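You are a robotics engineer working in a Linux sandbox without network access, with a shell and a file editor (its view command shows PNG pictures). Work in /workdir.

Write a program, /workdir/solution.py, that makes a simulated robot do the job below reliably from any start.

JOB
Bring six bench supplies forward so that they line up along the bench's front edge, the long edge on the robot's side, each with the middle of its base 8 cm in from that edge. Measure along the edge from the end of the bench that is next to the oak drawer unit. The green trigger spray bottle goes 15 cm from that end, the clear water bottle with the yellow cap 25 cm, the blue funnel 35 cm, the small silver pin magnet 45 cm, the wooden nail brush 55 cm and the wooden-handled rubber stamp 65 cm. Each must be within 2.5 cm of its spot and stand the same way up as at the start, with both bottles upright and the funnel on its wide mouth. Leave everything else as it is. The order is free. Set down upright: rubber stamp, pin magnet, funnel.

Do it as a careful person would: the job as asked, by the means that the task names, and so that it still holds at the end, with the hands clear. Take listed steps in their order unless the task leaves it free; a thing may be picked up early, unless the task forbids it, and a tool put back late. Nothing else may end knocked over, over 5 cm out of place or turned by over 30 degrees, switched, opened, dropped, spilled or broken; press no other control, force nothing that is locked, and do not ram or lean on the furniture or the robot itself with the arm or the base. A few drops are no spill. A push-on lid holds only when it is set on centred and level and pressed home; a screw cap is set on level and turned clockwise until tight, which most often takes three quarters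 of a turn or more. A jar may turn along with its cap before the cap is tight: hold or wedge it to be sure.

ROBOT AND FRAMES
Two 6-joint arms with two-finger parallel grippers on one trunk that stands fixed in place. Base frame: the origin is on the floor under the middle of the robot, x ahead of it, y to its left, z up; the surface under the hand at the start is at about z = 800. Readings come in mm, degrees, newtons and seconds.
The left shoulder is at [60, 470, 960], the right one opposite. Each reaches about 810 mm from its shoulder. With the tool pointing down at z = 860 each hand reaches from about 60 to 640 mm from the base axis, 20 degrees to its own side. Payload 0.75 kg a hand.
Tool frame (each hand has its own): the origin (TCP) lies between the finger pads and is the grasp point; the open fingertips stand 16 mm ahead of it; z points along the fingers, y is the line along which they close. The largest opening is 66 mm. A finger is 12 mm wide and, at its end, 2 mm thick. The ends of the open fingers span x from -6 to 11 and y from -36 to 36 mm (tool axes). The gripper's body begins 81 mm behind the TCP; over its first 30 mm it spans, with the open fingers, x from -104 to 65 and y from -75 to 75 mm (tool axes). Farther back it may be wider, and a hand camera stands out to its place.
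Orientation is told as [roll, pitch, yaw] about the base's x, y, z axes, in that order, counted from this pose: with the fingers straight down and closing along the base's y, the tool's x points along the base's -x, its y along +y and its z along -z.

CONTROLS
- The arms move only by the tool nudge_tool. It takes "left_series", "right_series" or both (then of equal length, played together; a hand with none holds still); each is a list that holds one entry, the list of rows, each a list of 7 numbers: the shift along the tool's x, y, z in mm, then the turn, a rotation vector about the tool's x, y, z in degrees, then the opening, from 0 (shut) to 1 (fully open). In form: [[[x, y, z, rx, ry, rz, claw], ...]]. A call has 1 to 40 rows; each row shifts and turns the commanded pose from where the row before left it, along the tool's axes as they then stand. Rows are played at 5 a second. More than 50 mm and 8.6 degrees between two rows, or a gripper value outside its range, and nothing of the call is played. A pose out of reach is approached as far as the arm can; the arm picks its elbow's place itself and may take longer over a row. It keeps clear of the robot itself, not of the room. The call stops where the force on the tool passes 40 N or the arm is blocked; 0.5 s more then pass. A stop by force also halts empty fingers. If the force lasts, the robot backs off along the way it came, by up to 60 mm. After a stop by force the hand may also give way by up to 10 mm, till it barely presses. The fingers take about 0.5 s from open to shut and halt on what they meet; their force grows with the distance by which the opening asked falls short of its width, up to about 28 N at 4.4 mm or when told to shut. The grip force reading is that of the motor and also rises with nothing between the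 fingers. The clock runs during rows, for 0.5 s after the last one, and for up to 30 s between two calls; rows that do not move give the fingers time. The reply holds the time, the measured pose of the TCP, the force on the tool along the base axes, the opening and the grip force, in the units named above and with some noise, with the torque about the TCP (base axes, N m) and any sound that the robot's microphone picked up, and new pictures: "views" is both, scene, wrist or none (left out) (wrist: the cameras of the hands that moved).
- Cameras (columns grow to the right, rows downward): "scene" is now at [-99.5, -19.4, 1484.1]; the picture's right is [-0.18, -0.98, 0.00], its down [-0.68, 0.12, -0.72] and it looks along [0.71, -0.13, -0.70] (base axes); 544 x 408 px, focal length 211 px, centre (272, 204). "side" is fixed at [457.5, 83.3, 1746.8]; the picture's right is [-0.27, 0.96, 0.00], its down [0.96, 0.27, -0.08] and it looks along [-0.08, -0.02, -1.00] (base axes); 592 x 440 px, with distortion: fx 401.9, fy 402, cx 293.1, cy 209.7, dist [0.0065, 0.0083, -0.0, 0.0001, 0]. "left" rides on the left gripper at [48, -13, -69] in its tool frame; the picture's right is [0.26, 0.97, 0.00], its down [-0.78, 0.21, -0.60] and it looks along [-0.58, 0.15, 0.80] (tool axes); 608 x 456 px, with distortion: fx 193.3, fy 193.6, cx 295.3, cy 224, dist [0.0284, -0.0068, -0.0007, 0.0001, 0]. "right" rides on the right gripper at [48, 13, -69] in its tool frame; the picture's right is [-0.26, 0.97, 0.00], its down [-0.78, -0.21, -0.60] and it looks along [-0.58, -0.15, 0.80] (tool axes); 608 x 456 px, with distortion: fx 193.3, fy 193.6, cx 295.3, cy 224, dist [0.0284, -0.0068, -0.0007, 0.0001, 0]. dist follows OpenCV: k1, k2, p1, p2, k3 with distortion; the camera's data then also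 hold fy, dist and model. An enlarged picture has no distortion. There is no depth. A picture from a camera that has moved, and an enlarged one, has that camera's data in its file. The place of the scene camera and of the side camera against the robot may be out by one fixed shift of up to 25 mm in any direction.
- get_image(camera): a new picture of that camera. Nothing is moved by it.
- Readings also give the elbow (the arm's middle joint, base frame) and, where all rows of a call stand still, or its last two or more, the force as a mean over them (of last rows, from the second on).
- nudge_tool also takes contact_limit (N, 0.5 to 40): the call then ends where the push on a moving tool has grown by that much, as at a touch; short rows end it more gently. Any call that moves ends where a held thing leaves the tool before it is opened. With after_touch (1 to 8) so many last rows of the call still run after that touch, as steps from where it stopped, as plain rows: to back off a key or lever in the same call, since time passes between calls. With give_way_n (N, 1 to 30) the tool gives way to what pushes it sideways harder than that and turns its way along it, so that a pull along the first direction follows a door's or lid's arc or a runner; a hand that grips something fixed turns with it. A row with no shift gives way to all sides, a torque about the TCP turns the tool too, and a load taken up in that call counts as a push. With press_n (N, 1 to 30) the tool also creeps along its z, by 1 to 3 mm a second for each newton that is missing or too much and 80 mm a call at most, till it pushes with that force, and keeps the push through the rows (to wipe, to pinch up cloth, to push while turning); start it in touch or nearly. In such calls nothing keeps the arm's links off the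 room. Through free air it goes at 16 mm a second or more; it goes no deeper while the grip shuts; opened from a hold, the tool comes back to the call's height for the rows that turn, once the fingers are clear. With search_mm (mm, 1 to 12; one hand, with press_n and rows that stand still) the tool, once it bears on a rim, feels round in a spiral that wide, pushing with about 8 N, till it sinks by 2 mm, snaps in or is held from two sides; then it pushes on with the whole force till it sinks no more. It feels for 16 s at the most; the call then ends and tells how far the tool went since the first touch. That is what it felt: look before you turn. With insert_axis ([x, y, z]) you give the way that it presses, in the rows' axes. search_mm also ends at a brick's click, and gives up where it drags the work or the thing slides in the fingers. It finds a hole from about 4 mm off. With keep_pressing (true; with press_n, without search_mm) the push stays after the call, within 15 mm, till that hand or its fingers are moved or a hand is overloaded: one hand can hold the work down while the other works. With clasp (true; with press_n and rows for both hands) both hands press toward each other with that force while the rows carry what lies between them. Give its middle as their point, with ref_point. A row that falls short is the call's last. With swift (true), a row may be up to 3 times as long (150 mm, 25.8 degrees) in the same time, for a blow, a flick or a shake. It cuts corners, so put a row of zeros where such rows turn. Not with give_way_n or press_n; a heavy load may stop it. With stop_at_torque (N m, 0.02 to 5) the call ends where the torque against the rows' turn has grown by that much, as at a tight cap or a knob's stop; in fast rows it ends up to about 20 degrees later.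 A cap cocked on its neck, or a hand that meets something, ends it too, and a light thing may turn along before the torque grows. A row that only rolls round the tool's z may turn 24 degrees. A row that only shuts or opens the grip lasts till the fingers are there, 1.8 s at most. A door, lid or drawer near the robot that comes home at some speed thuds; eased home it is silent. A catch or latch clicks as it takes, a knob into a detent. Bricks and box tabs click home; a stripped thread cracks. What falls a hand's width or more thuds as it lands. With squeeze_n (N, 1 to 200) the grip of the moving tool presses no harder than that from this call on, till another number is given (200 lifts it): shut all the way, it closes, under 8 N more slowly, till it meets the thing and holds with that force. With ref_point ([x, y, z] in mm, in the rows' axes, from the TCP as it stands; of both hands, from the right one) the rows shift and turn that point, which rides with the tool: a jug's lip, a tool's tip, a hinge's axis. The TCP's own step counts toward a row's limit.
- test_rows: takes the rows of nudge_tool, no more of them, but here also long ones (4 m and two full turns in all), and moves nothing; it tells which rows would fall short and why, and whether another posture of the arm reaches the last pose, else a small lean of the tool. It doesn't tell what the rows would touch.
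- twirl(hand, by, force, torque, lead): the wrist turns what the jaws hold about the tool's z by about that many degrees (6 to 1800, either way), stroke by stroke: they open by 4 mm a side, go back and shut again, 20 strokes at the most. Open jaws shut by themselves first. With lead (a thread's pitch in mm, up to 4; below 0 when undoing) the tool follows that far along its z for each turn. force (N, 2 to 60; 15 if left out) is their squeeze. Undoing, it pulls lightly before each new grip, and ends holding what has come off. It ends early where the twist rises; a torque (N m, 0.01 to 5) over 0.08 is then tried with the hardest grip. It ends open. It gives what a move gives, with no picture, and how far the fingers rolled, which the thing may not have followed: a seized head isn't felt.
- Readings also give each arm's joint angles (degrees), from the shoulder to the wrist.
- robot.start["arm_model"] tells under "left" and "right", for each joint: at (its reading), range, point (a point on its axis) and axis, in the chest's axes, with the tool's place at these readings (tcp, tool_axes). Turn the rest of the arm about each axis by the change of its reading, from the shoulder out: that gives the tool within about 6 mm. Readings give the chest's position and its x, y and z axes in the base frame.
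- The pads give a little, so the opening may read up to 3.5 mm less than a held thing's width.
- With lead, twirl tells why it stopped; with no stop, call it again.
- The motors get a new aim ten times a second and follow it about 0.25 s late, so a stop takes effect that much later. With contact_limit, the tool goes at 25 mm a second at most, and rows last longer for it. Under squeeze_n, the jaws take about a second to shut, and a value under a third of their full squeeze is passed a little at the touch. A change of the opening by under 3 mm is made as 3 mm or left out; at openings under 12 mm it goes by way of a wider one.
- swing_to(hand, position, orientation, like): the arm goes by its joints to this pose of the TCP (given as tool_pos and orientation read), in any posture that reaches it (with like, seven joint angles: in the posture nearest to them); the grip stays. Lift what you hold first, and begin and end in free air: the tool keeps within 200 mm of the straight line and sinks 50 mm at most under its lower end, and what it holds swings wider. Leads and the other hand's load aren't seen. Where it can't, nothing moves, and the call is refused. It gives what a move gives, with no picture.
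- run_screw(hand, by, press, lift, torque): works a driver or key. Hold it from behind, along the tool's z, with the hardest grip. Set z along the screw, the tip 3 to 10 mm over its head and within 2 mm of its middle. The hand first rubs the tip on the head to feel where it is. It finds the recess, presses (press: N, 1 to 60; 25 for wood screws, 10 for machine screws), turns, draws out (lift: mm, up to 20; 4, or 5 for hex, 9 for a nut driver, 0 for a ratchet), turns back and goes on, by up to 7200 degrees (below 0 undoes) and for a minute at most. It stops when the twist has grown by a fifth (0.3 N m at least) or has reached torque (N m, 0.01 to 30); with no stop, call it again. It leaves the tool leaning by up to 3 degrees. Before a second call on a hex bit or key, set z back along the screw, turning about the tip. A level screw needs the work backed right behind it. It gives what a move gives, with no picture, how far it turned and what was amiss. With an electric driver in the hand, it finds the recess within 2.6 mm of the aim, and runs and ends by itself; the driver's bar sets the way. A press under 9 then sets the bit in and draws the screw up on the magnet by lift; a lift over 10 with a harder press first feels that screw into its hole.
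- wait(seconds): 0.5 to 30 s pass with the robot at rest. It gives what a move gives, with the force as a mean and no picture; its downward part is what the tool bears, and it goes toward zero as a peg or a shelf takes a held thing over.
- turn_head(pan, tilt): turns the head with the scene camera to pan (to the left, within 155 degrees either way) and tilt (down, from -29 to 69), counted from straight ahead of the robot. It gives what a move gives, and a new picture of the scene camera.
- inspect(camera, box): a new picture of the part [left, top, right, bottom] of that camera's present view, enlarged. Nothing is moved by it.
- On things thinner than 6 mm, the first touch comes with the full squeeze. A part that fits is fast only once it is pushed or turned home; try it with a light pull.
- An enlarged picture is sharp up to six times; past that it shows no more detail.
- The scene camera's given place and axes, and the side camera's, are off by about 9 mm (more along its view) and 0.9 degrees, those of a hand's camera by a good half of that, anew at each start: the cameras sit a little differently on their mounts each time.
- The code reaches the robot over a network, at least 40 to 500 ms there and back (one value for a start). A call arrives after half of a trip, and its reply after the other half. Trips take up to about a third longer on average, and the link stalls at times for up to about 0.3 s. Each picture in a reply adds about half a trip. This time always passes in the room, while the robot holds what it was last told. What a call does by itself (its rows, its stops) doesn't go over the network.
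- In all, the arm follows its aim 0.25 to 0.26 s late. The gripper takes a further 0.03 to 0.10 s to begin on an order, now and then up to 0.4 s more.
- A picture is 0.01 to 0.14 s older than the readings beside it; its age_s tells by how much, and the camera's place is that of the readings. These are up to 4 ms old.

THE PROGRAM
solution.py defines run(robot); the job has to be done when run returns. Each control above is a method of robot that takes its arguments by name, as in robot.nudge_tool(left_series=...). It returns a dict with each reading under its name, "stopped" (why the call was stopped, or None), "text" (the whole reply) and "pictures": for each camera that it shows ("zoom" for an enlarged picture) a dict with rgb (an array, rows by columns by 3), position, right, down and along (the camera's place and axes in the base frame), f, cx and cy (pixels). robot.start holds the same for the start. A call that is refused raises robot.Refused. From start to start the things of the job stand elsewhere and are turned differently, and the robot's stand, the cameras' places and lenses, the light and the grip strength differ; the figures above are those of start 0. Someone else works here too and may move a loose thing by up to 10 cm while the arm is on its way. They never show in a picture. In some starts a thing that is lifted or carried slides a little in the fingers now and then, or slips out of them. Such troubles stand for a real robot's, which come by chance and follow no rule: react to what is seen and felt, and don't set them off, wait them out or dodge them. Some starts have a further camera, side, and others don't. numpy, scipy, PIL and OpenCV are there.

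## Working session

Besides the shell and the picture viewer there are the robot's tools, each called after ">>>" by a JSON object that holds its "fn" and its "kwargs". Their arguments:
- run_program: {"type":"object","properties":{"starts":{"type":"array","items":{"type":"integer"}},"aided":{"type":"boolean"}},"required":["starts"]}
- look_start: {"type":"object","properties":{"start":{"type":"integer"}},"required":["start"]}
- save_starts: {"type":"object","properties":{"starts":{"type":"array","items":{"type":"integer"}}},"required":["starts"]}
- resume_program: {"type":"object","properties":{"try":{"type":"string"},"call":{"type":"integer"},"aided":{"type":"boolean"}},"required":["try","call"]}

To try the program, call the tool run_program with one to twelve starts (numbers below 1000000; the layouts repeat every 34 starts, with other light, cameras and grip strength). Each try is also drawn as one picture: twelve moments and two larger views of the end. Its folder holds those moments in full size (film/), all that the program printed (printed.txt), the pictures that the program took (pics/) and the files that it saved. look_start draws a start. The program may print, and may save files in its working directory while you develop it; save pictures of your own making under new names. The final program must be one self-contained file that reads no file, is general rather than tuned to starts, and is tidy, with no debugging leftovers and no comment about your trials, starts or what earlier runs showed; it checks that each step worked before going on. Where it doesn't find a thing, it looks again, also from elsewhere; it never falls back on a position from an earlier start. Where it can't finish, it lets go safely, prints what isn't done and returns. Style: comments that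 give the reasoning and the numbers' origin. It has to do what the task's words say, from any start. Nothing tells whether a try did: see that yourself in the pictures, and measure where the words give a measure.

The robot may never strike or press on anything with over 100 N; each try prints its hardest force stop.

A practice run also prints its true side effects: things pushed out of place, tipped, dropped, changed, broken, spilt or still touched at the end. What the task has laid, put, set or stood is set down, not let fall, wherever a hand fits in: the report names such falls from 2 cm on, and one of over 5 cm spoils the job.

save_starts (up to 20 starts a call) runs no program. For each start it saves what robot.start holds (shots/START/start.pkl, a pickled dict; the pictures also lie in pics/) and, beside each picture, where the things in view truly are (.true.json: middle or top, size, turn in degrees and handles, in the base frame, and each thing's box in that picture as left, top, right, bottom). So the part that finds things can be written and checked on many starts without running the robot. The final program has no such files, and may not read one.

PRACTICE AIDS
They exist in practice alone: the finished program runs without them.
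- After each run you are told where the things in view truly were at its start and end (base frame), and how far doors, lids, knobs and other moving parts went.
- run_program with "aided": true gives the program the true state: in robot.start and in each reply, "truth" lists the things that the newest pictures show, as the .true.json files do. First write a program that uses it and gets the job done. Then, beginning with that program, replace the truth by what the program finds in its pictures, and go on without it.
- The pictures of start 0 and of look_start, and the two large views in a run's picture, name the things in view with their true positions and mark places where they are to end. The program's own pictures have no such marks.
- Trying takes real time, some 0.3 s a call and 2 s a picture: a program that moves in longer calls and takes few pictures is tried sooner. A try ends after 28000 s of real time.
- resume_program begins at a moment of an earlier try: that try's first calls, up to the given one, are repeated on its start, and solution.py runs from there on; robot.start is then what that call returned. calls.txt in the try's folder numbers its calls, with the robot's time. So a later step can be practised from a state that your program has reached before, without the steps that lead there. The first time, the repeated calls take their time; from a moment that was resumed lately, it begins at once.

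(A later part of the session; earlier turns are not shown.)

>>> {"fn": "run_program", "kwargs": {"starts": [8161,8162,8163,8164,8167,8168,8169,8170,8171,8172,8173,8174]}}

```text
start 8161: the program ran to its end; ended at 469 s after 326 calls; force stops 0; side effects: none; picture: runs/031_start8161/film.png
truly, at the start (base frame, mm): nail brush middle [372.0, 85.0, 817.0], turned -90.0 degrees; laminate bench middle [810.0, 700.0, 400.0], turned -90.0 degrees; rubber stamp middle [585.0, 244.0, 839.0], turned -90.0 degrees; steel pin magnet middle [497.0, 188.0, 813.0], turned 177.0 degrees; trigger spray bottle middle [536.0, -201.0, 912.0], turned -90.0 degrees; water bottle middle [550.0, -60.0, 906.0], turned -90.0 degrees; funnel middle [650.0, 70.0, 862.0], turned -90.0 degrees; spray bottle trigger middle [536.0, -170.0, 980.0], turned to -0.0 degrees (shut 0.0, open 20.0); lid middle [550.0, -60.0, 1010.0], turned -90.0 degrees; big amethyst cluster middle [612.0, 477.0, 829.0], turned -90.0 degrees; pale amethyst middle [659.0, 459.0, 829.0], turned -90.0 degrees; long dark amethyst middle [655.0, 509.0, 824.0], turned -90.0 degrees
truly, at the end (base frame, mm): nail brush middle [352.0, 149.0, 817.0], turned -89.0 degrees; laminate bench middle [810.0, 700.0, 400.0], turned -90.0 degrees; rubber stamp middle [351.0, 255.0, 839.0], turned -91.0 degrees; steel pin magnet middle [351.0, 54.0, 813.0], turned -170.0 degrees; trigger spray bottle middle [352.0, -246.0, 912.0], turned -91.0 degrees; water bottle middle [351.0, -155.0, 906.0], turned -170.0 degrees; funnel middle [342.0, -55.0, 862.0], turned -140.0 degrees; spray bottle trigger middle [353.0, -215.0, 980.0], turned to -0.0 degrees (shut 0.0, open 20.0); lid middle [351.0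, -155.0, 1010.0], turned -170.0 degrees; big amethyst cluster middle [612.0, 477.0, 829.0], turned -90.0 degrees; pale amethyst middle [659.0, 459.0, 829.0], turned -90.0 degrees; long dark amethyst middle [655.0, 509.0, 824.0], turned -90.0 degrees; bismuth crystal middle [622.0, 556.0, 816.0], turned -90.0 degrees; green bismuth note middle [624.0, 570.0, 808.0], its own corners [[601.0, 593.0, 809.0], [596.0, 551.0, 808.0], [648.0, 543.0, 808.0], [646.0, 598.0, 808.0]], 100% lying open
truly, parts that move: spray bottle trigger turns from 0 (shut) to 20 (open) degrees: -0 at the start, -0 to -0 on the way, -0 at the end

start 8162: the program ran to its end; ended at 477 s after 238 calls; force stops 0; side effects: none; picture: runs/031_start8162/film.png
truly, at the start (base frame, mm): nail brush middle [342.0, 108.0, 817.0], turned -90.0 degrees; laminate bench middle [760.0, 700.0, 400.0], turned -90.0 degrees; rubber stamp middle [630.0, 199.0, 839.0], turned -90.0 degrees; steel pin magnet middle [431.0, 151.0, 813.0], turned -173.0 degrees; trigger spray bottle middle [504.0, -208.0, 912.0], turned -90.0 degrees; water bottle middle [494.0, -2.0, 906.0], turned -90.0 degrees; funnel middle [600.0, 70.0, 862.0], turned -90.0 degrees; spray bottle trigger middle [504.0, -177.0, 980.0], turned to -0.0 degrees (shut 0.0, open 20.0); lid middle [494.0, -2.0, 1010.0], turned -90.0 degrees; measuring jug middle [700.0, -270.0, 872.0], turned -90.0 degrees
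truly, at the end (base frame, mm): nail brush middle [301.0, 148.0, 817.0], turned -90.0 degrees; laminate bench middle [760.0, 700.0, 400.0], turned -90.0 degrees; rubber stamp middle [303.0, 245.0, 839.0], turned -170.0 degrees; steel pin magnet middle [302.0, 53.0, 813.0], turned -164.0 degrees; trigger spray bottle middle [304.0, -248.0, 912.0], turned -131.0 degrees; water bottle middle [301.0, -144.0, 906.0], turned -91.0 degrees; funnel middle [290.0, -53.0, 862.0], turned -160.0 degrees; spray bottle trigger middle [324.0, -225.0, 980.0], turned to -0.0 degrees (shut 0.0, open 20.0); lid middle [301.0, -144.0, 1010.0], turned -91.0 degrees; big amethyst cluster middle [562.0, 477.0, 829.0], turned -90.0 degrees; pale amethyst middle [609.0, 459.0, 829.0], turned -90.0 degrees; small bismuth bar middle [553.0, 549.0, 812.0], turned -90.0 degrees; long dark amethyst middle [605.0, 509.0, 824.0], turned -90.0 degrees; bismuth crystal middle [572.0, 556.0, 816.0], turned -90.0 degrees; green bismuth note middle [574.0, 570.0, 808.0], its own corners [[551.0, 593.0, 809.0], [546.0, 551.0, 808.0], [598.0, 543.0, 808.0], [596.0, 598.0, 808.0]], 100% lying open; alabaster slab middle [609.0, 570.0, 814.0], turned -90.0 degrees
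truly, parts that move: spray bottle trigger turns from 0 (shut) to 20 (open) degrees: -0 at the start, -0 to -0 on the way, -0 at the end

start 8163: the program ran to its end; ended at 401 s after 256 calls; force stops 0; side effects: none; picture: runs/031_start8163/film.png
truly, at the start (base frame, mm): nail brush middle [515.0, 187.0, 817.0], turned -90.0 degrees; laminate bench middle [810.0, 750.0, 400.0], turned -90.0 degrees; rubber stamp middle [491.0, 383.0, 839.0], turned -90.0 degrees; steel pin magnet middle [506.0, 272.0, 813.0], turned -30.0 degrees; trigger spray bottle middle [463.0, -109.0, 912.0], turned -90.0 degrees; water bottle middle [550.0, -10.0, 906.0], turned -90.0 degrees; funnel middle [650.0, 120.0, 862.0], turned -90.0 degrees; spray bottle trigger middle [463.0, -78.0, 980.0], turned to -0.0 degrees (shut 0.0, open 20.0); lid middle [550.0, -10.0, 1010.0], turned -90.0 degrees
truly, at the end (base frame, mm): nail brush middle [351.0, 199.0, 817.0], turned -90.0 degrees; laminate bench middle [810.0, 750.0, 400.0], turned -90.0 degrees; rubber stamp middle [353.0, 298.0, 839.0], turned -91.0 degrees; steel pin magnet middle [350.0, 103.0, 813.0], turned -29.0 degrees; trigger spray bottle middle [348.0, -194.0, 912.0], turned -91.0 degrees; water bottle middle [349.0, -102.0, 906.0], turned -130.0 degrees; funnel middle [345.0, -3.0, 862.0], turned -140.0 degrees; spray bottle trigger middle [349.0, -164.0, 980.0], turned to -0.0 degrees (shut 0.0, open 20.0); lid middle [349.0, -102.0, 1010.0], turned -130.0 degrees; big amethyst cluster middle [612.0, 527.0, 829.0], turned -90.0 degrees; pale amethyst middle [659.0, 509.0, 829.0], turned -90.0 degrees; long dark amethyst middle [655.0, 559.0, 824.0], turned -90.0 degrees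; small dark amethyst middle [683.0, 501.0, 818.0], turned -90.0 degrees
truly, parts that move: spray bottle trigger turns from 0 (shut) to 20 (open) degrees: -0 at the start, -0 to -0 on the way, -0 at the end

start 8164: the program ran to its end; ended at 397 s after 273 calls; force stops 0; side effects: none; picture: runs/031_start8164/film.png
truly, at the start (base frame, mm): nail brush middle [360.0, 48.0, 817.0], turned -90.0 degrees; laminate bench middle [810.0, 700.0, 400.0], turned -90.0 degrees; rubber stamp middle [581.0, 361.0, 839.0], turned -90.0 degrees; steel pin magnet middle [444.0, 208.0, 813.0], turned -151.0 degrees; trigger spray bottle middle [597.0, -244.0, 912.0], turned -90.0 degrees; water bottle middle [550.0, -60.0, 906.0], turned -90.0 degrees; funnel middle [650.0, 70.0, 862.0], turned -90.0 degrees; lid middle [550.0, -60.0, 1010.0], turned -90.0 degrees; spray bottle trigger middle [597.0, -213.0, 980.0], turned to -0.0 degrees (shut 0.0, open 20.0); big amethyst cluster middle [612.0, 477.0, 829.0], turned -90.0 degrees; pale amethyst middle [659.0, 459.0, 829.0], turned -90.0 degrees
truly, at the end (base frame, mm): nail brush middle [353.0, 147.0, 817.0], turned -99.0 degrees; laminate bench middle [810.0, 700.0, 400.0], turned -90.0 degrees; rubber stamp middle [352.0, 247.0, 839.0], turned -90.0 degrees; steel pin magnet middle [351.0, 51.0, 813.0], turned -121.0 degrees; trigger spray bottle middle [362.0, -251.0, 912.0], turned -159.0 degrees; water bottle middle [345.0, -156.0, 906.0], turned -89.0 degrees; funnel middle [343.0, -53.0, 862.0], turned -140.0 degrees; spray bottle trigger middle [391.0, -240.0, 980.0], turned to -0.0 degrees (shut 0.0, open 20.0); lid middle [345.0, -156.0, 1010.0], turned -89.0 degrees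; big amethyst cluster middle [612.0, 477.0, 829.0], turned -90.0 degrees; pale amethyst middle [659.0, 459.0, 829.0], turned -90.0 degrees; small bismuth bar middle [603.0, 549.0, 812.0], turned -90.0 degrees; long dark amethyst middle [655.0, 509.0, 824.0], turned -90.0 degrees; green bismuth note middle [624.0, 570.0, 808.0], its own corners [[601.0, 593.0, 809.0], [596.0, 551.0, 808.0], [648.0, 543.0, 808.0], [646.0, 598.0, 808.0]], 100% lying open
truly, parts that move: spray bottle trigger turns from 0 (shut) to 20 (open) degrees: -0 at the start, -0 to -0 on the way, -0 at the end
Setback: the nail brush is not where it was.

start 8167: the program ran to its end; ended at 427 s after 276 calls; force stops 0; side effects: none; picture: runs/031_start8167/film.png
truly, at the start (base frame, mm): nail brush middle [354.0, 69.0, 817.0], turned -90.0 degrees; laminate bench middle [760.0, 700.0, 400.0], turned -90.0 degrees; rubber stamp middle [528.0, 318.0, 839.0], turned -90.0 degrees; steel pin magnet middle [394.0, 154.0, 813.0], turned -39.0 degrees; trigger spray bottle middle [443.0, -260.0, 912.0], turned -90.0 degrees; water bottle middle [500.0, -60.0, 906.0], turned -90.0 degrees; funnel middle [600.0, 70.0, 862.0], turned -90.0 degrees; lid middle [500.0, -60.0, 1010.0], turned -90.0 degrees; spray bottle trigger middle [443.0, -229.0, 980.0], turned to -0.0 degrees (shut 0.0, open 20.0); measuring jug middle [700.0, -270.0, 872.0], turned -90.0 degrees
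truly, at the end (base frame, mm): nail brush middle [301.0, 149.0, 817.0], turned -80.0 degrees; laminate bench middle [760.0, 700.0, 400.0], turned -90.0 degrees; rubber stamp middle [303.0, 246.0, 839.0], turned -90.0 degrees; steel pin magnet middle [302.0, 53.0, 813.0], turned -19.0 degrees; trigger spray bottle middle [294.0, -247.0, 912.0], turned -40.0 degrees; water bottle middle [292.0, -151.0, 906.0], turned -130.0 degrees; funnel middle [295.0, -52.0, 862.0], turned -140.0 degrees; spray bottle trigger middle [271.0, -228.0, 980.0], turned to -0.0 degrees (shut 0.0, open 20.0); lid middle [292.0, -151.0, 1010.0], turned -130.0 degrees; big amethyst cluster middle [562.0, 477.0, 829.0], turned -90.0 degrees; pale amethyst middle [609.0, 459.0, 829.0], turned -90.0 degrees; long dark amethyst middle [605.0, 509.0, 824.0], turned -90.0 degrees; bismuth crystal middle [572.0, 556.0, 816.0], turned -90.0 degrees; green bismuth note middle [574.0, 570.0, 808.0], its own corners [[551.0, 593.0, 809.0], [546.0, 551.0, 808.0], [598.0, 543.0, 808.0], [596.0, 597.0, 808.0]], 100% lying open; alabaster slab middle [609.0, 570.0, 814.0], turned -90.0 degrees; grey and purple jasper middle [669.0, 471.0, 822.0], turned -90.0 degrees
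truly, parts that move: spray bottle trigger turns from 0 (shut) to 20 (open) degrees: -0 at the start, -0 to -0 on the way, -0 at the end
Setback: the spray bottle has slid in the fingers.

start 8168: the program ran to its end; ended at 503 s after 344 calls; force stops 0; side effects: none; picture: runs/031_start8168/film.png
truly, at the start (base frame, mm): nail brush middle [352.0, 225.0, 817.0], turned -90.0 degrees; laminate bench middle [760.0, 800.0, 400.0], turned -90.0 degrees; rubber stamp middle [640.0, 332.0, 839.0], turned -90.0 degrees; steel pin magnet middle [490.0, 338.0, 813.0], turned -46.0 degrees; trigger spray bottle middle [428.0, -35.0, 912.0], turned -90.0 degrees; water bottle middle [500.0, 40.0, 906.0], turned -90.0 degrees; funnel middle [598.0, 171.0, 862.0], turned -180.0 degrees; spray bottle trigger middle [428.0, -4.0, 980.0], turned to -0.0 degrees (shut 0.0, open 20.0); lid middle [500.0, 40.0, 1010.0], turned -90.0 degrees
truly, at the end (base frame, mm): nail brush middle [302.0, 247.0, 817.0], turned -90.0 degrees; laminate bench middle [760.0, 800.0, 400.0], turned -90.0 degrees; rubber stamp middle [303.0, 345.0, 839.0], turned -171.0 degrees; steel pin magnet middle [303.0, 154.0, 813.0], turned -46.0 degrees; trigger spray bottle middle [298.0, -150.0, 912.0], turned -51.0 degrees; water bottle middle [300.0, -57.0, 906.0], turned -104.0 degrees; funnel middle [292.0, 51.0, 862.0], turned -179.0 degrees; big amethyst cluster middle [562.0, 577.0, 829.0], turned -90.0 degrees; spray bottle trigger middle [278.0, -126.0, 980.0], turned to -0.0 degrees (shut 0.0, open 20.0); pale amethyst middle [609.0, 559.0, 829.0], turned -90.0 degrees; long dark amethyst middle [605.0, 609.0, 824.0], turned -90.0 degrees; small bismuth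 bar middle [553.0, 649.0, 812.0], turned -90.0 degrees; lid middle [300.0, -57.0, 1010.0], turned -104.0 degrees; bismuth crystal middle [572.0, 656.0, 816.0], turned -90.0 degrees; grey and purple jasper middle [669.0, 571.0, 822.0], turned -90.0 degrees
truly, parts that move: spray bottle trigger turns from 0 (shut) to 20 (open) degrees: -0 at the start, -0 to -0 on the way, -0 at the end
Setback: the nail brush is not where it was.
Not done: the water bottle is not seen standing on the bench.

start 8169: the program ran to its end; ended at 432 s after 266 calls; force stops 0; side effects: none; picture: runs/031_start8169/film.png
truly, at the start (base frame, mm): nail brush middle [440.0, 159.0, 817.0], turned -90.0 degrees; laminate bench middle [860.0, 800.0, 400.0], turned -90.0 degrees; rubber stamp middle [585.0, 191.0, 839.0], turned -90.0 degrees; steel pin magnet middle [627.0, 270.0, 813.0], turned -161.0 degrees; trigger spray bottle middle [498.0, -7.0, 912.0], turned -90.0 degrees; water bottle middle [600.0, 40.0, 906.0], turned -90.0 degrees; funnel middle [700.0, 170.0, 862.0], turned -90.0 degrees; lid middle [600.0, 40.0, 1010.0], turned -90.0 degrees
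truly, at the end (base frame, mm): nail brush middle [402.0, 246.0, 817.0], turned -90.0 degrees; laminate bench middle [860.0, 800.0, 400.0], turned -90.0 degrees; rubber stamp middle [405.0, 349.0, 839.0], turned -170.0 degrees; steel pin magnet middle [400.0, 147.0, 813.0], turned -102.0 degrees; trigger spray bottle middle [402.0, -147.0, 912.0], turned -100.0 degrees; water bottle middle [403.0, -52.0, 906.0], turned -139.0 degrees; funnel middle [410.0, 49.0, 862.0], turned -40.0 degrees; spray bottle trigger middle [407.0, -117.0, 980.0], turned to -0.0 degrees (shut 0.0, open 20.0); lid middle [403.0, -52.0, 1010.0], turned -139.0 degrees; big amethyst cluster middle [662.0, 577.0, 829.0], turned -90.0 degrees
truly, parts that move: spray bottle trigger turns from 0 (shut) to 20 (open) degrees: -0 at the start, -0 to -0 on the way, -0 at the end
Setback: the rubber stamp is not where it was.

start 8170: the program ran to its end; ended at 402 s after 242 calls; force stops 0; side effects: none; picture: runs/031_start8170/film.png
truly, at the start (base frame, mm): nail brush middle [406.0, 47.0, 817.0], turned -90.0 degrees; laminate bench middle [760.0, 700.0, 400.0], turned -90.0 degrees; rubber stamp middle [405.0, 325.0, 839.0], turned -90.0 degrees; steel pin magnet middle [620.0, 189.0, 813.0], turned -11.0 degrees; trigger spray bottle middle [509.0, -146.0, 912.0], turned -90.0 degrees; water bottle middle [385.0, -99.0, 906.0], turned -180.0 degrees; funnel middle [600.0, 70.0, 862.0], turned -90.0 degrees; lid middle [385.0, -99.0, 1010.0], turned -180.0 degrees; spray bottle trigger middle [509.0, -115.0, 980.0], turned to -0.0 degrees (shut 0.0, open 20.0); big amethyst cluster middle [562.0, 477.0, 829.0], turned -90.0 degrees; pale amethyst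 middle [609.0, 459.0, 829.0], turned -90.0 degrees; small dark amethyst middle [633.0, 451.0, 818.0], turned -90.0 degrees
truly, at the end (base frame, mm): nail brush middle [301.0, 151.0, 817.0], turned 41.0 degrees; laminate bench middle [760.0, 700.0, 400.0], turned -90.0 degrees; rubber stamp middle [300.0, 251.0, 839.0], turned -90.0 degrees; steel pin magnet middle [301.0, 56.0, 813.0], turned -41.0 degrees; trigger spray bottle middle [302.0, -243.0, 912.0], turned -90.0 degrees; water bottle middle [300.0, -152.0, 906.0], turned -180.0 degrees; funnel middle [294.0, -53.0, 862.0], turned -139.0 degrees; spray bottle trigger middle [301.0, -212.0, 980.0], turned to -0.0 degrees (shut 0.0, open 20.0); lid middle [300.0, -152.0, 1010.0], turned -180.0 degrees; big amethyst cluster middle [562.0, 477.0, 829.0], turned -90.0 degrees; pale amethyst middle [609.0, 459.0, 829.0], turned -90.0 degrees; small bismuth bar middle [553.0, 549.0, 812.0], turned -90.0 degrees; long dark amethyst middle [605.0, 509.0, 824.0], turned -90.0 degrees; bismuth crystal middle [572.0, 556.0, 816.0], turned -90.0 degrees; green bismuth note middle [574.0, 570.0, 808.0], its own corners [[551.0, 593.0, 809.0], [546.0, 551.0, 808.0], [598.0, 543.0, 808.0], [596.0, 598.0, 808.0]], 100% lying open; small dark amethyst middle [633.0, 451.0, 818.0], turned -90.0 degrees
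truly, parts that move: spray bottle trigger turns from 0 (shut) to 20 (open) degrees: -0 at the start, -0 to -0 on the way, -0 at the end

start 8171: the program ran to its end; ended at 365 s after 243 calls; force stops 0; side effects: none; picture: runs/031_start8171/film.png
truly, at the start (base frame, mm): nail brush middle [368.0, 43.0, 817.0], turned -90.0 degrees; laminate bench middle [810.0, 750.0, 400.0], turned -90.0 degrees; rubber stamp middle [462.0, 409.0, 839.0], turned -90.0 degrees; steel pin magnet middle [630.0, 241.0, 813.0], turned -155.0 degrees; trigger spray bottle middle [528.0, -136.0, 912.0], turned -90.0 degrees; water bottle middle [550.0, -10.0, 906.0], turned -90.0 degrees; funnel middle [635.0, 126.0, 862.0], turned 90.0 degrees; spray bottle trigger middle [528.0, -105.0, 980.0], turned to -0.0 degrees (shut 0.0, open 20.0); lid middle [550.0, -10.0, 1010.0], turned -90.0 degrees; big amethyst cluster middle [612.0, 527.0, 829.0], turned -90.0 degrees
truly, at the end (base frame, mm): nail brush middle [352.0, 191.0, 817.0], turned -90.0 degrees; laminate bench middle [810.0, 750.0, 400.0], turned -90.0 degrees; rubber stamp middle [352.0, 298.0, 839.0], turned -90.0 degrees; steel pin magnet middle [351.0, 104.0, 813.0], turned 176.0 degrees; trigger spray bottle middle [355.0, -200.0, 912.0], turned -130.0 degrees; water bottle middle [350.0, -105.0, 906.0], turned -51.0 degrees; funnel middle [346.0, 13.0, 862.0], turned 130.0 degrees; spray bottle trigger middle [375.0, -176.0, 980.0], turned to -0.0 degrees (shut 0.0, open 20.0); lid middle [350.0, -105.0, 1010.0], turned -51.0 degrees; big amethyst cluster middle [612.0, 527.0, 829.0], turned -90.0 degrees; pale amethyst middle [659.0, 509.0, 829.0], turned -90.0 degrees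; long dark amethyst middle [655.0, 559.0, 824.0], turned -90.0 degrees; bismuth crystal middle [622.0, 606.0, 816.0], turned -90.0 degrees
truly, parts that move: spray bottle trigger turns from 0 (shut) to 20 (open) degrees: -0 at the start, -0 to -0 on the way, -0 at the end

start 8172: the program ran to its end; ended at 522 s after 262 calls; force stops 0; side effects: none; picture: runs/031_start8172/film.png
truly, at the start (base frame, mm): nail brush middle [489.0, 215.0, 817.0], turned -90.0 degrees; laminate bench middle [810.0, 800.0, 400.0], turned -90.0 degrees; rubber stamp middle [652.0, 344.0, 839.0], turned -90.0 degrees; steel pin magnet middle [440.0, 254.0, 813.0], turned -24.0 degrees; trigger spray bottle middle [492.0, -54.0, 912.0], turned -90.0 degrees; water bottle middle [504.0, 48.0, 906.0], turned 90.0 degrees; funnel middle [650.0, 170.0, 862.0], turned -90.0 degrees; spray bottle trigger middle [492.0, -23.0, 980.0], turned to -0.0 degrees (shut 0.0, open 20.0); lid middle [504.0, 48.0, 1010.0], turned 90.0 degrees; measuring jug middle [750.0, -170.0, 872.0], turned -90.0 degrees
truly, at the end (base frame, mm): nail brush middle [352.0, 249.0, 817.0], turned -130.0 degrees; laminate bench middle [810.0, 800.0, 400.0], turned -90.0 degrees; rubber stamp middle [355.0, 349.0, 839.0], turned -91.0 degrees; steel pin magnet middle [350.0, 150.0, 813.0], turned -24.0 degrees; trigger spray bottle middle [359.0, -150.0, 912.0], turned -151.0 degrees; water bottle middle [347.0, -50.0, 906.0], turned 80.0 degrees; funnel middle [340.0, 49.0, 862.0], turned -140.0 degrees; spray bottle trigger middle [386.0, -135.0, 980.0], turned to -0.0 degrees (shut 0.0, open 20.0); big amethyst cluster middle [612.0, 577.0, 829.0], turned -90.0 degrees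; lid middle [347.0, -50.0, 1010.0], turned 80.0 degrees; pale amethyst middle [659.0, 559.0, 829.0], turned -90.0 degrees
truly, parts that move: spray bottle trigger turns from 0 (shut) to 20 (open) degrees: -0 at the start, -0 to -0 on the way, -0 at the end

start 8173: the program ran to its end; ended at 447 s after 288 calls; force stops 3, the hardest at 40 N; side effects: none; picture: runs/031_start8173/film.png
truly, at the start (base frame, mm): nail brush middle [363.0, 58.0, 817.0], turned -90.0 degrees; laminate bench middle [810.0, 750.0, 400.0], turned -90.0 degrees; rubber stamp middle [531.0, 232.0, 839.0], turned -90.0 degrees; steel pin magnet middle [531.0, 158.0, 813.0], turned -23.0 degrees; trigger spray bottle middle [630.0, -146.0, 912.0], turned -90.0 degrees; water bottle middle [493.0, -53.0, 906.0], turned -89.0 degrees; funnel middle [650.0, 120.0, 862.0], turned -90.0 degrees; lid middle [493.0, -53.0, 1010.0], turned -89.0 degrees; spray bottle trigger middle [630.0, -115.0, 980.0], turned to -0.0 degrees (shut 0.0, open 20.0)
truly, at the end (base frame, mm): nail brush middle [353.0, 199.0, 817.0], turned -90.0 degrees; laminate bench middle [810.0, 750.0, 400.0], turned -90.0 degrees; rubber stamp middle [352.0, 301.0, 839.0], turned -91.0 degrees; steel pin magnet middle [351.0, 103.0, 813.0], turned -43.0 degrees; trigger spray bottle middle [348.0, -192.0, 912.0], turned -81.0 degrees; water bottle middle [352.0, -102.0, 906.0], turned -89.0 degrees; funnel middle [346.0, -2.0, 862.0], turned -140.0 degrees; spray bottle trigger middle [343.0, -161.0, 980.0], turned to -0.0 degrees (shut 0.0, open 20.0); lid middle [352.0, -102.0, 1010.0], turned -89.0 degrees; big amethyst cluster middle [612.0, 527.0, 829.0], turned -90.0 degrees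; pale amethyst middle [659.0, 509.0, 829.0], turned -90.0 degrees; long dark amethyst middle [655.0, 559.0, 824.0], turned -90.0 degrees
truly, parts that move: spray bottle trigger turns from 0 (shut) to 20 (open) degrees: -0 at the start, -0 to -0 on the way, -0 at the end; ultrasonic bath timer knob turns from 0 (shut) to 270 (open) degrees: 0 at the start, 0 to 0 on the way, 0 at the end
Setback: the right arm is stopped again and again.

start 8174: the program ran to its end; ended at 417 s after 280 calls; force stops 0; side effects: none; picture: runs/031_start8174/film.png
truly, at the start (base frame, mm): nail brush middle [390.0, 12.0, 817.0], turned -90.0 degrees; laminate bench middle [810.0, 700.0, 400.0], turned -90.0 degrees; rubber stamp middle [676.0, 272.0, 839.0], turned -90.0 degrees; steel pin magnet middle [617.0, 253.0, 813.0], turned -26.0 degrees; trigger spray bottle middle [538.0, -265.0, 912.0], turned -90.0 degrees; water bottle middle [465.0, -112.0, 906.0], turned 179.0 degrees; funnel middle [650.0, 70.0, 862.0], turned -90.0 degrees; lid middle [465.0, -112.0, 1010.0], turned 179.0 degrees; spray bottle trigger middle [538.0, -234.0, 980.0], turned to -0.0 degrees (shut 0.0, open 20.0)
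truly, at the end (base frame, mm): nail brush middle [353.0, 148.0, 817.0], turned -90.0 degrees; laminate bench middle [810.0, 700.0, 400.0], turned -90.0 degrees; rubber stamp middle [352.0, 247.0, 839.0], turned -169.0 degrees; steel pin magnet middle [351.0, 47.0, 813.0], turned 15.0 degrees; trigger spray bottle middle [354.0, -249.0, 912.0], turned -140.0 degrees; water bottle middle [350.0, -151.0, 906.0], turned -162.0 degrees; funnel middle [343.0, -50.0, 862.0], turned -140.0 degrees; spray bottle trigger middle [378.0, -229.0, 980.0], turned to -0.0 degrees (shut 0.0, open 20.0); lid middle [350.0, -151.0, 1010.0], turned -162.0 degrees; big amethyst cluster middle [612.0, 477.0, 829.0], turned -90.0 degrees; pale amethyst middle [659.0, 459.0, 829.0], turned -90.0 degrees; long dark amethyst middle [655.0, 509.0, 824.0], turned -90.0 degrees
truly, parts that move: spray bottle trigger turns from 0 (shut) to 20 (open) degrees: -0 at the start, -0 to -0 on the way, -0 at the end
```

View /workdir/runs/031_start8168/film.png

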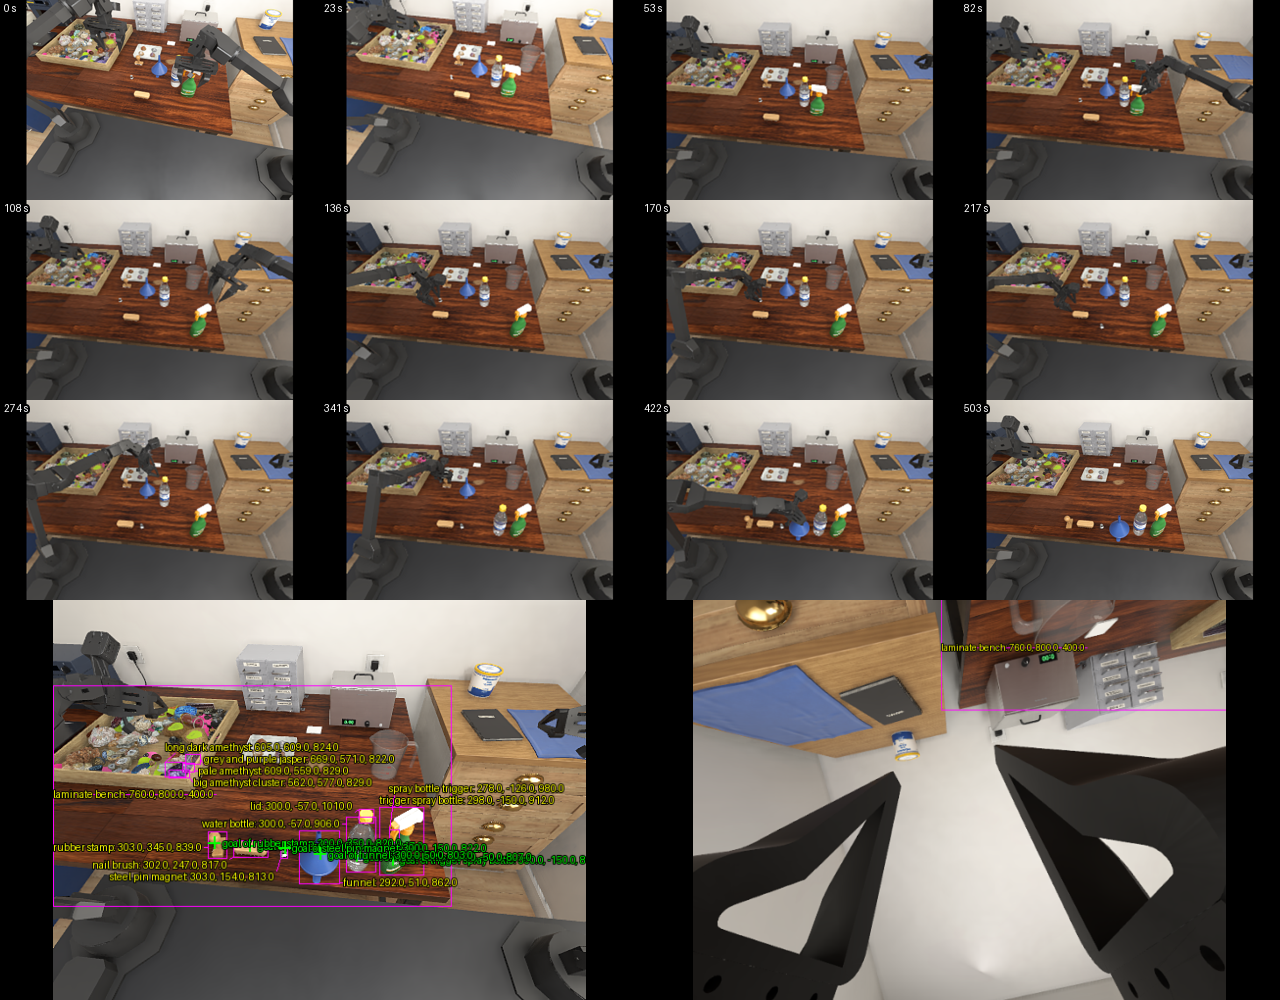

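```bash
cd /workdir && cat ev.sh; cat t38.py; grep -n "not seen standing" solution.py; ls runs/031_start8168/pics | tail -40
```

```text
# events of runs: ev.sh 018
for d in runs/$1*; do echo "== ${d#runs/}"; grep -E 'MOVE|!!|TROUB|gripped|down@|END|Trace|Error' $d/dev.txt | grep -v 'TROUBLE in \(drive\|take\|set_down\|settle\)' | sed 's/  */ /g; s/\[ /[/g; s/ (.* hand): the / /; s/ on the tool.*//; s/;.*//; s/stopped in //; s/ miss.*//; s/\.0\b//g; s/\. / /g; s/\.\]/]/g' | awk '/^MOVE/{printf "%s%s", (line~/!!|TROUB|Error/?line "\n":""), ""; line=$0; next} /^END/{printf "%s%s\n", (line~/!!|TROUB|Error/?line "\n":""), $0; next} {line=line " |" $0}' | cut -c1-330; done
from lg import *
d=sys.argv[1];S=surveys(d);p=stitched(S[0]);head=camera_of(p);v=View(p,head);b=find_bench(v);th=find_all(v,b)
for fs in S:
    v=View(stitched(fs),head);th=find_things(v,b,KINDS,[])
    print(fs[0].split('/')[-1][:3],' '.join('%s %d,%d'%(k.name[:5],*b.own_axes(t).p[:2]) for k,t in th.items()))
1563:                print(f"Not done: the {kind.name} is not seen standing on the bench.")
333_zoom.json
333_zoom.png
334_zoom.json
334_zoom.png
335_zoom.json
335_zoom.png
336_zoom.json
336_zoom.png
339_left.json
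339_left.png
351_zoom.json
351_zoom.png
352_zoom.json
352_zoom.png
353_zoom.json
353_zoom.png
354_zoom.json
354_zoom.png
355_zoom.json
355_zoom.png
356_zoom.json
356_zoom.png
357_zoom.json
357_zoom.png
358_zoom.json
358_zoom.png
359_zoom.json
359_zoom.png
363_left.json
363_left.png
367_right.json
367_right.png
372_left.json
372_left.png
376_right.json
376_right.png
380_left.json
380_left.png
385_right.json
385_right.png
```

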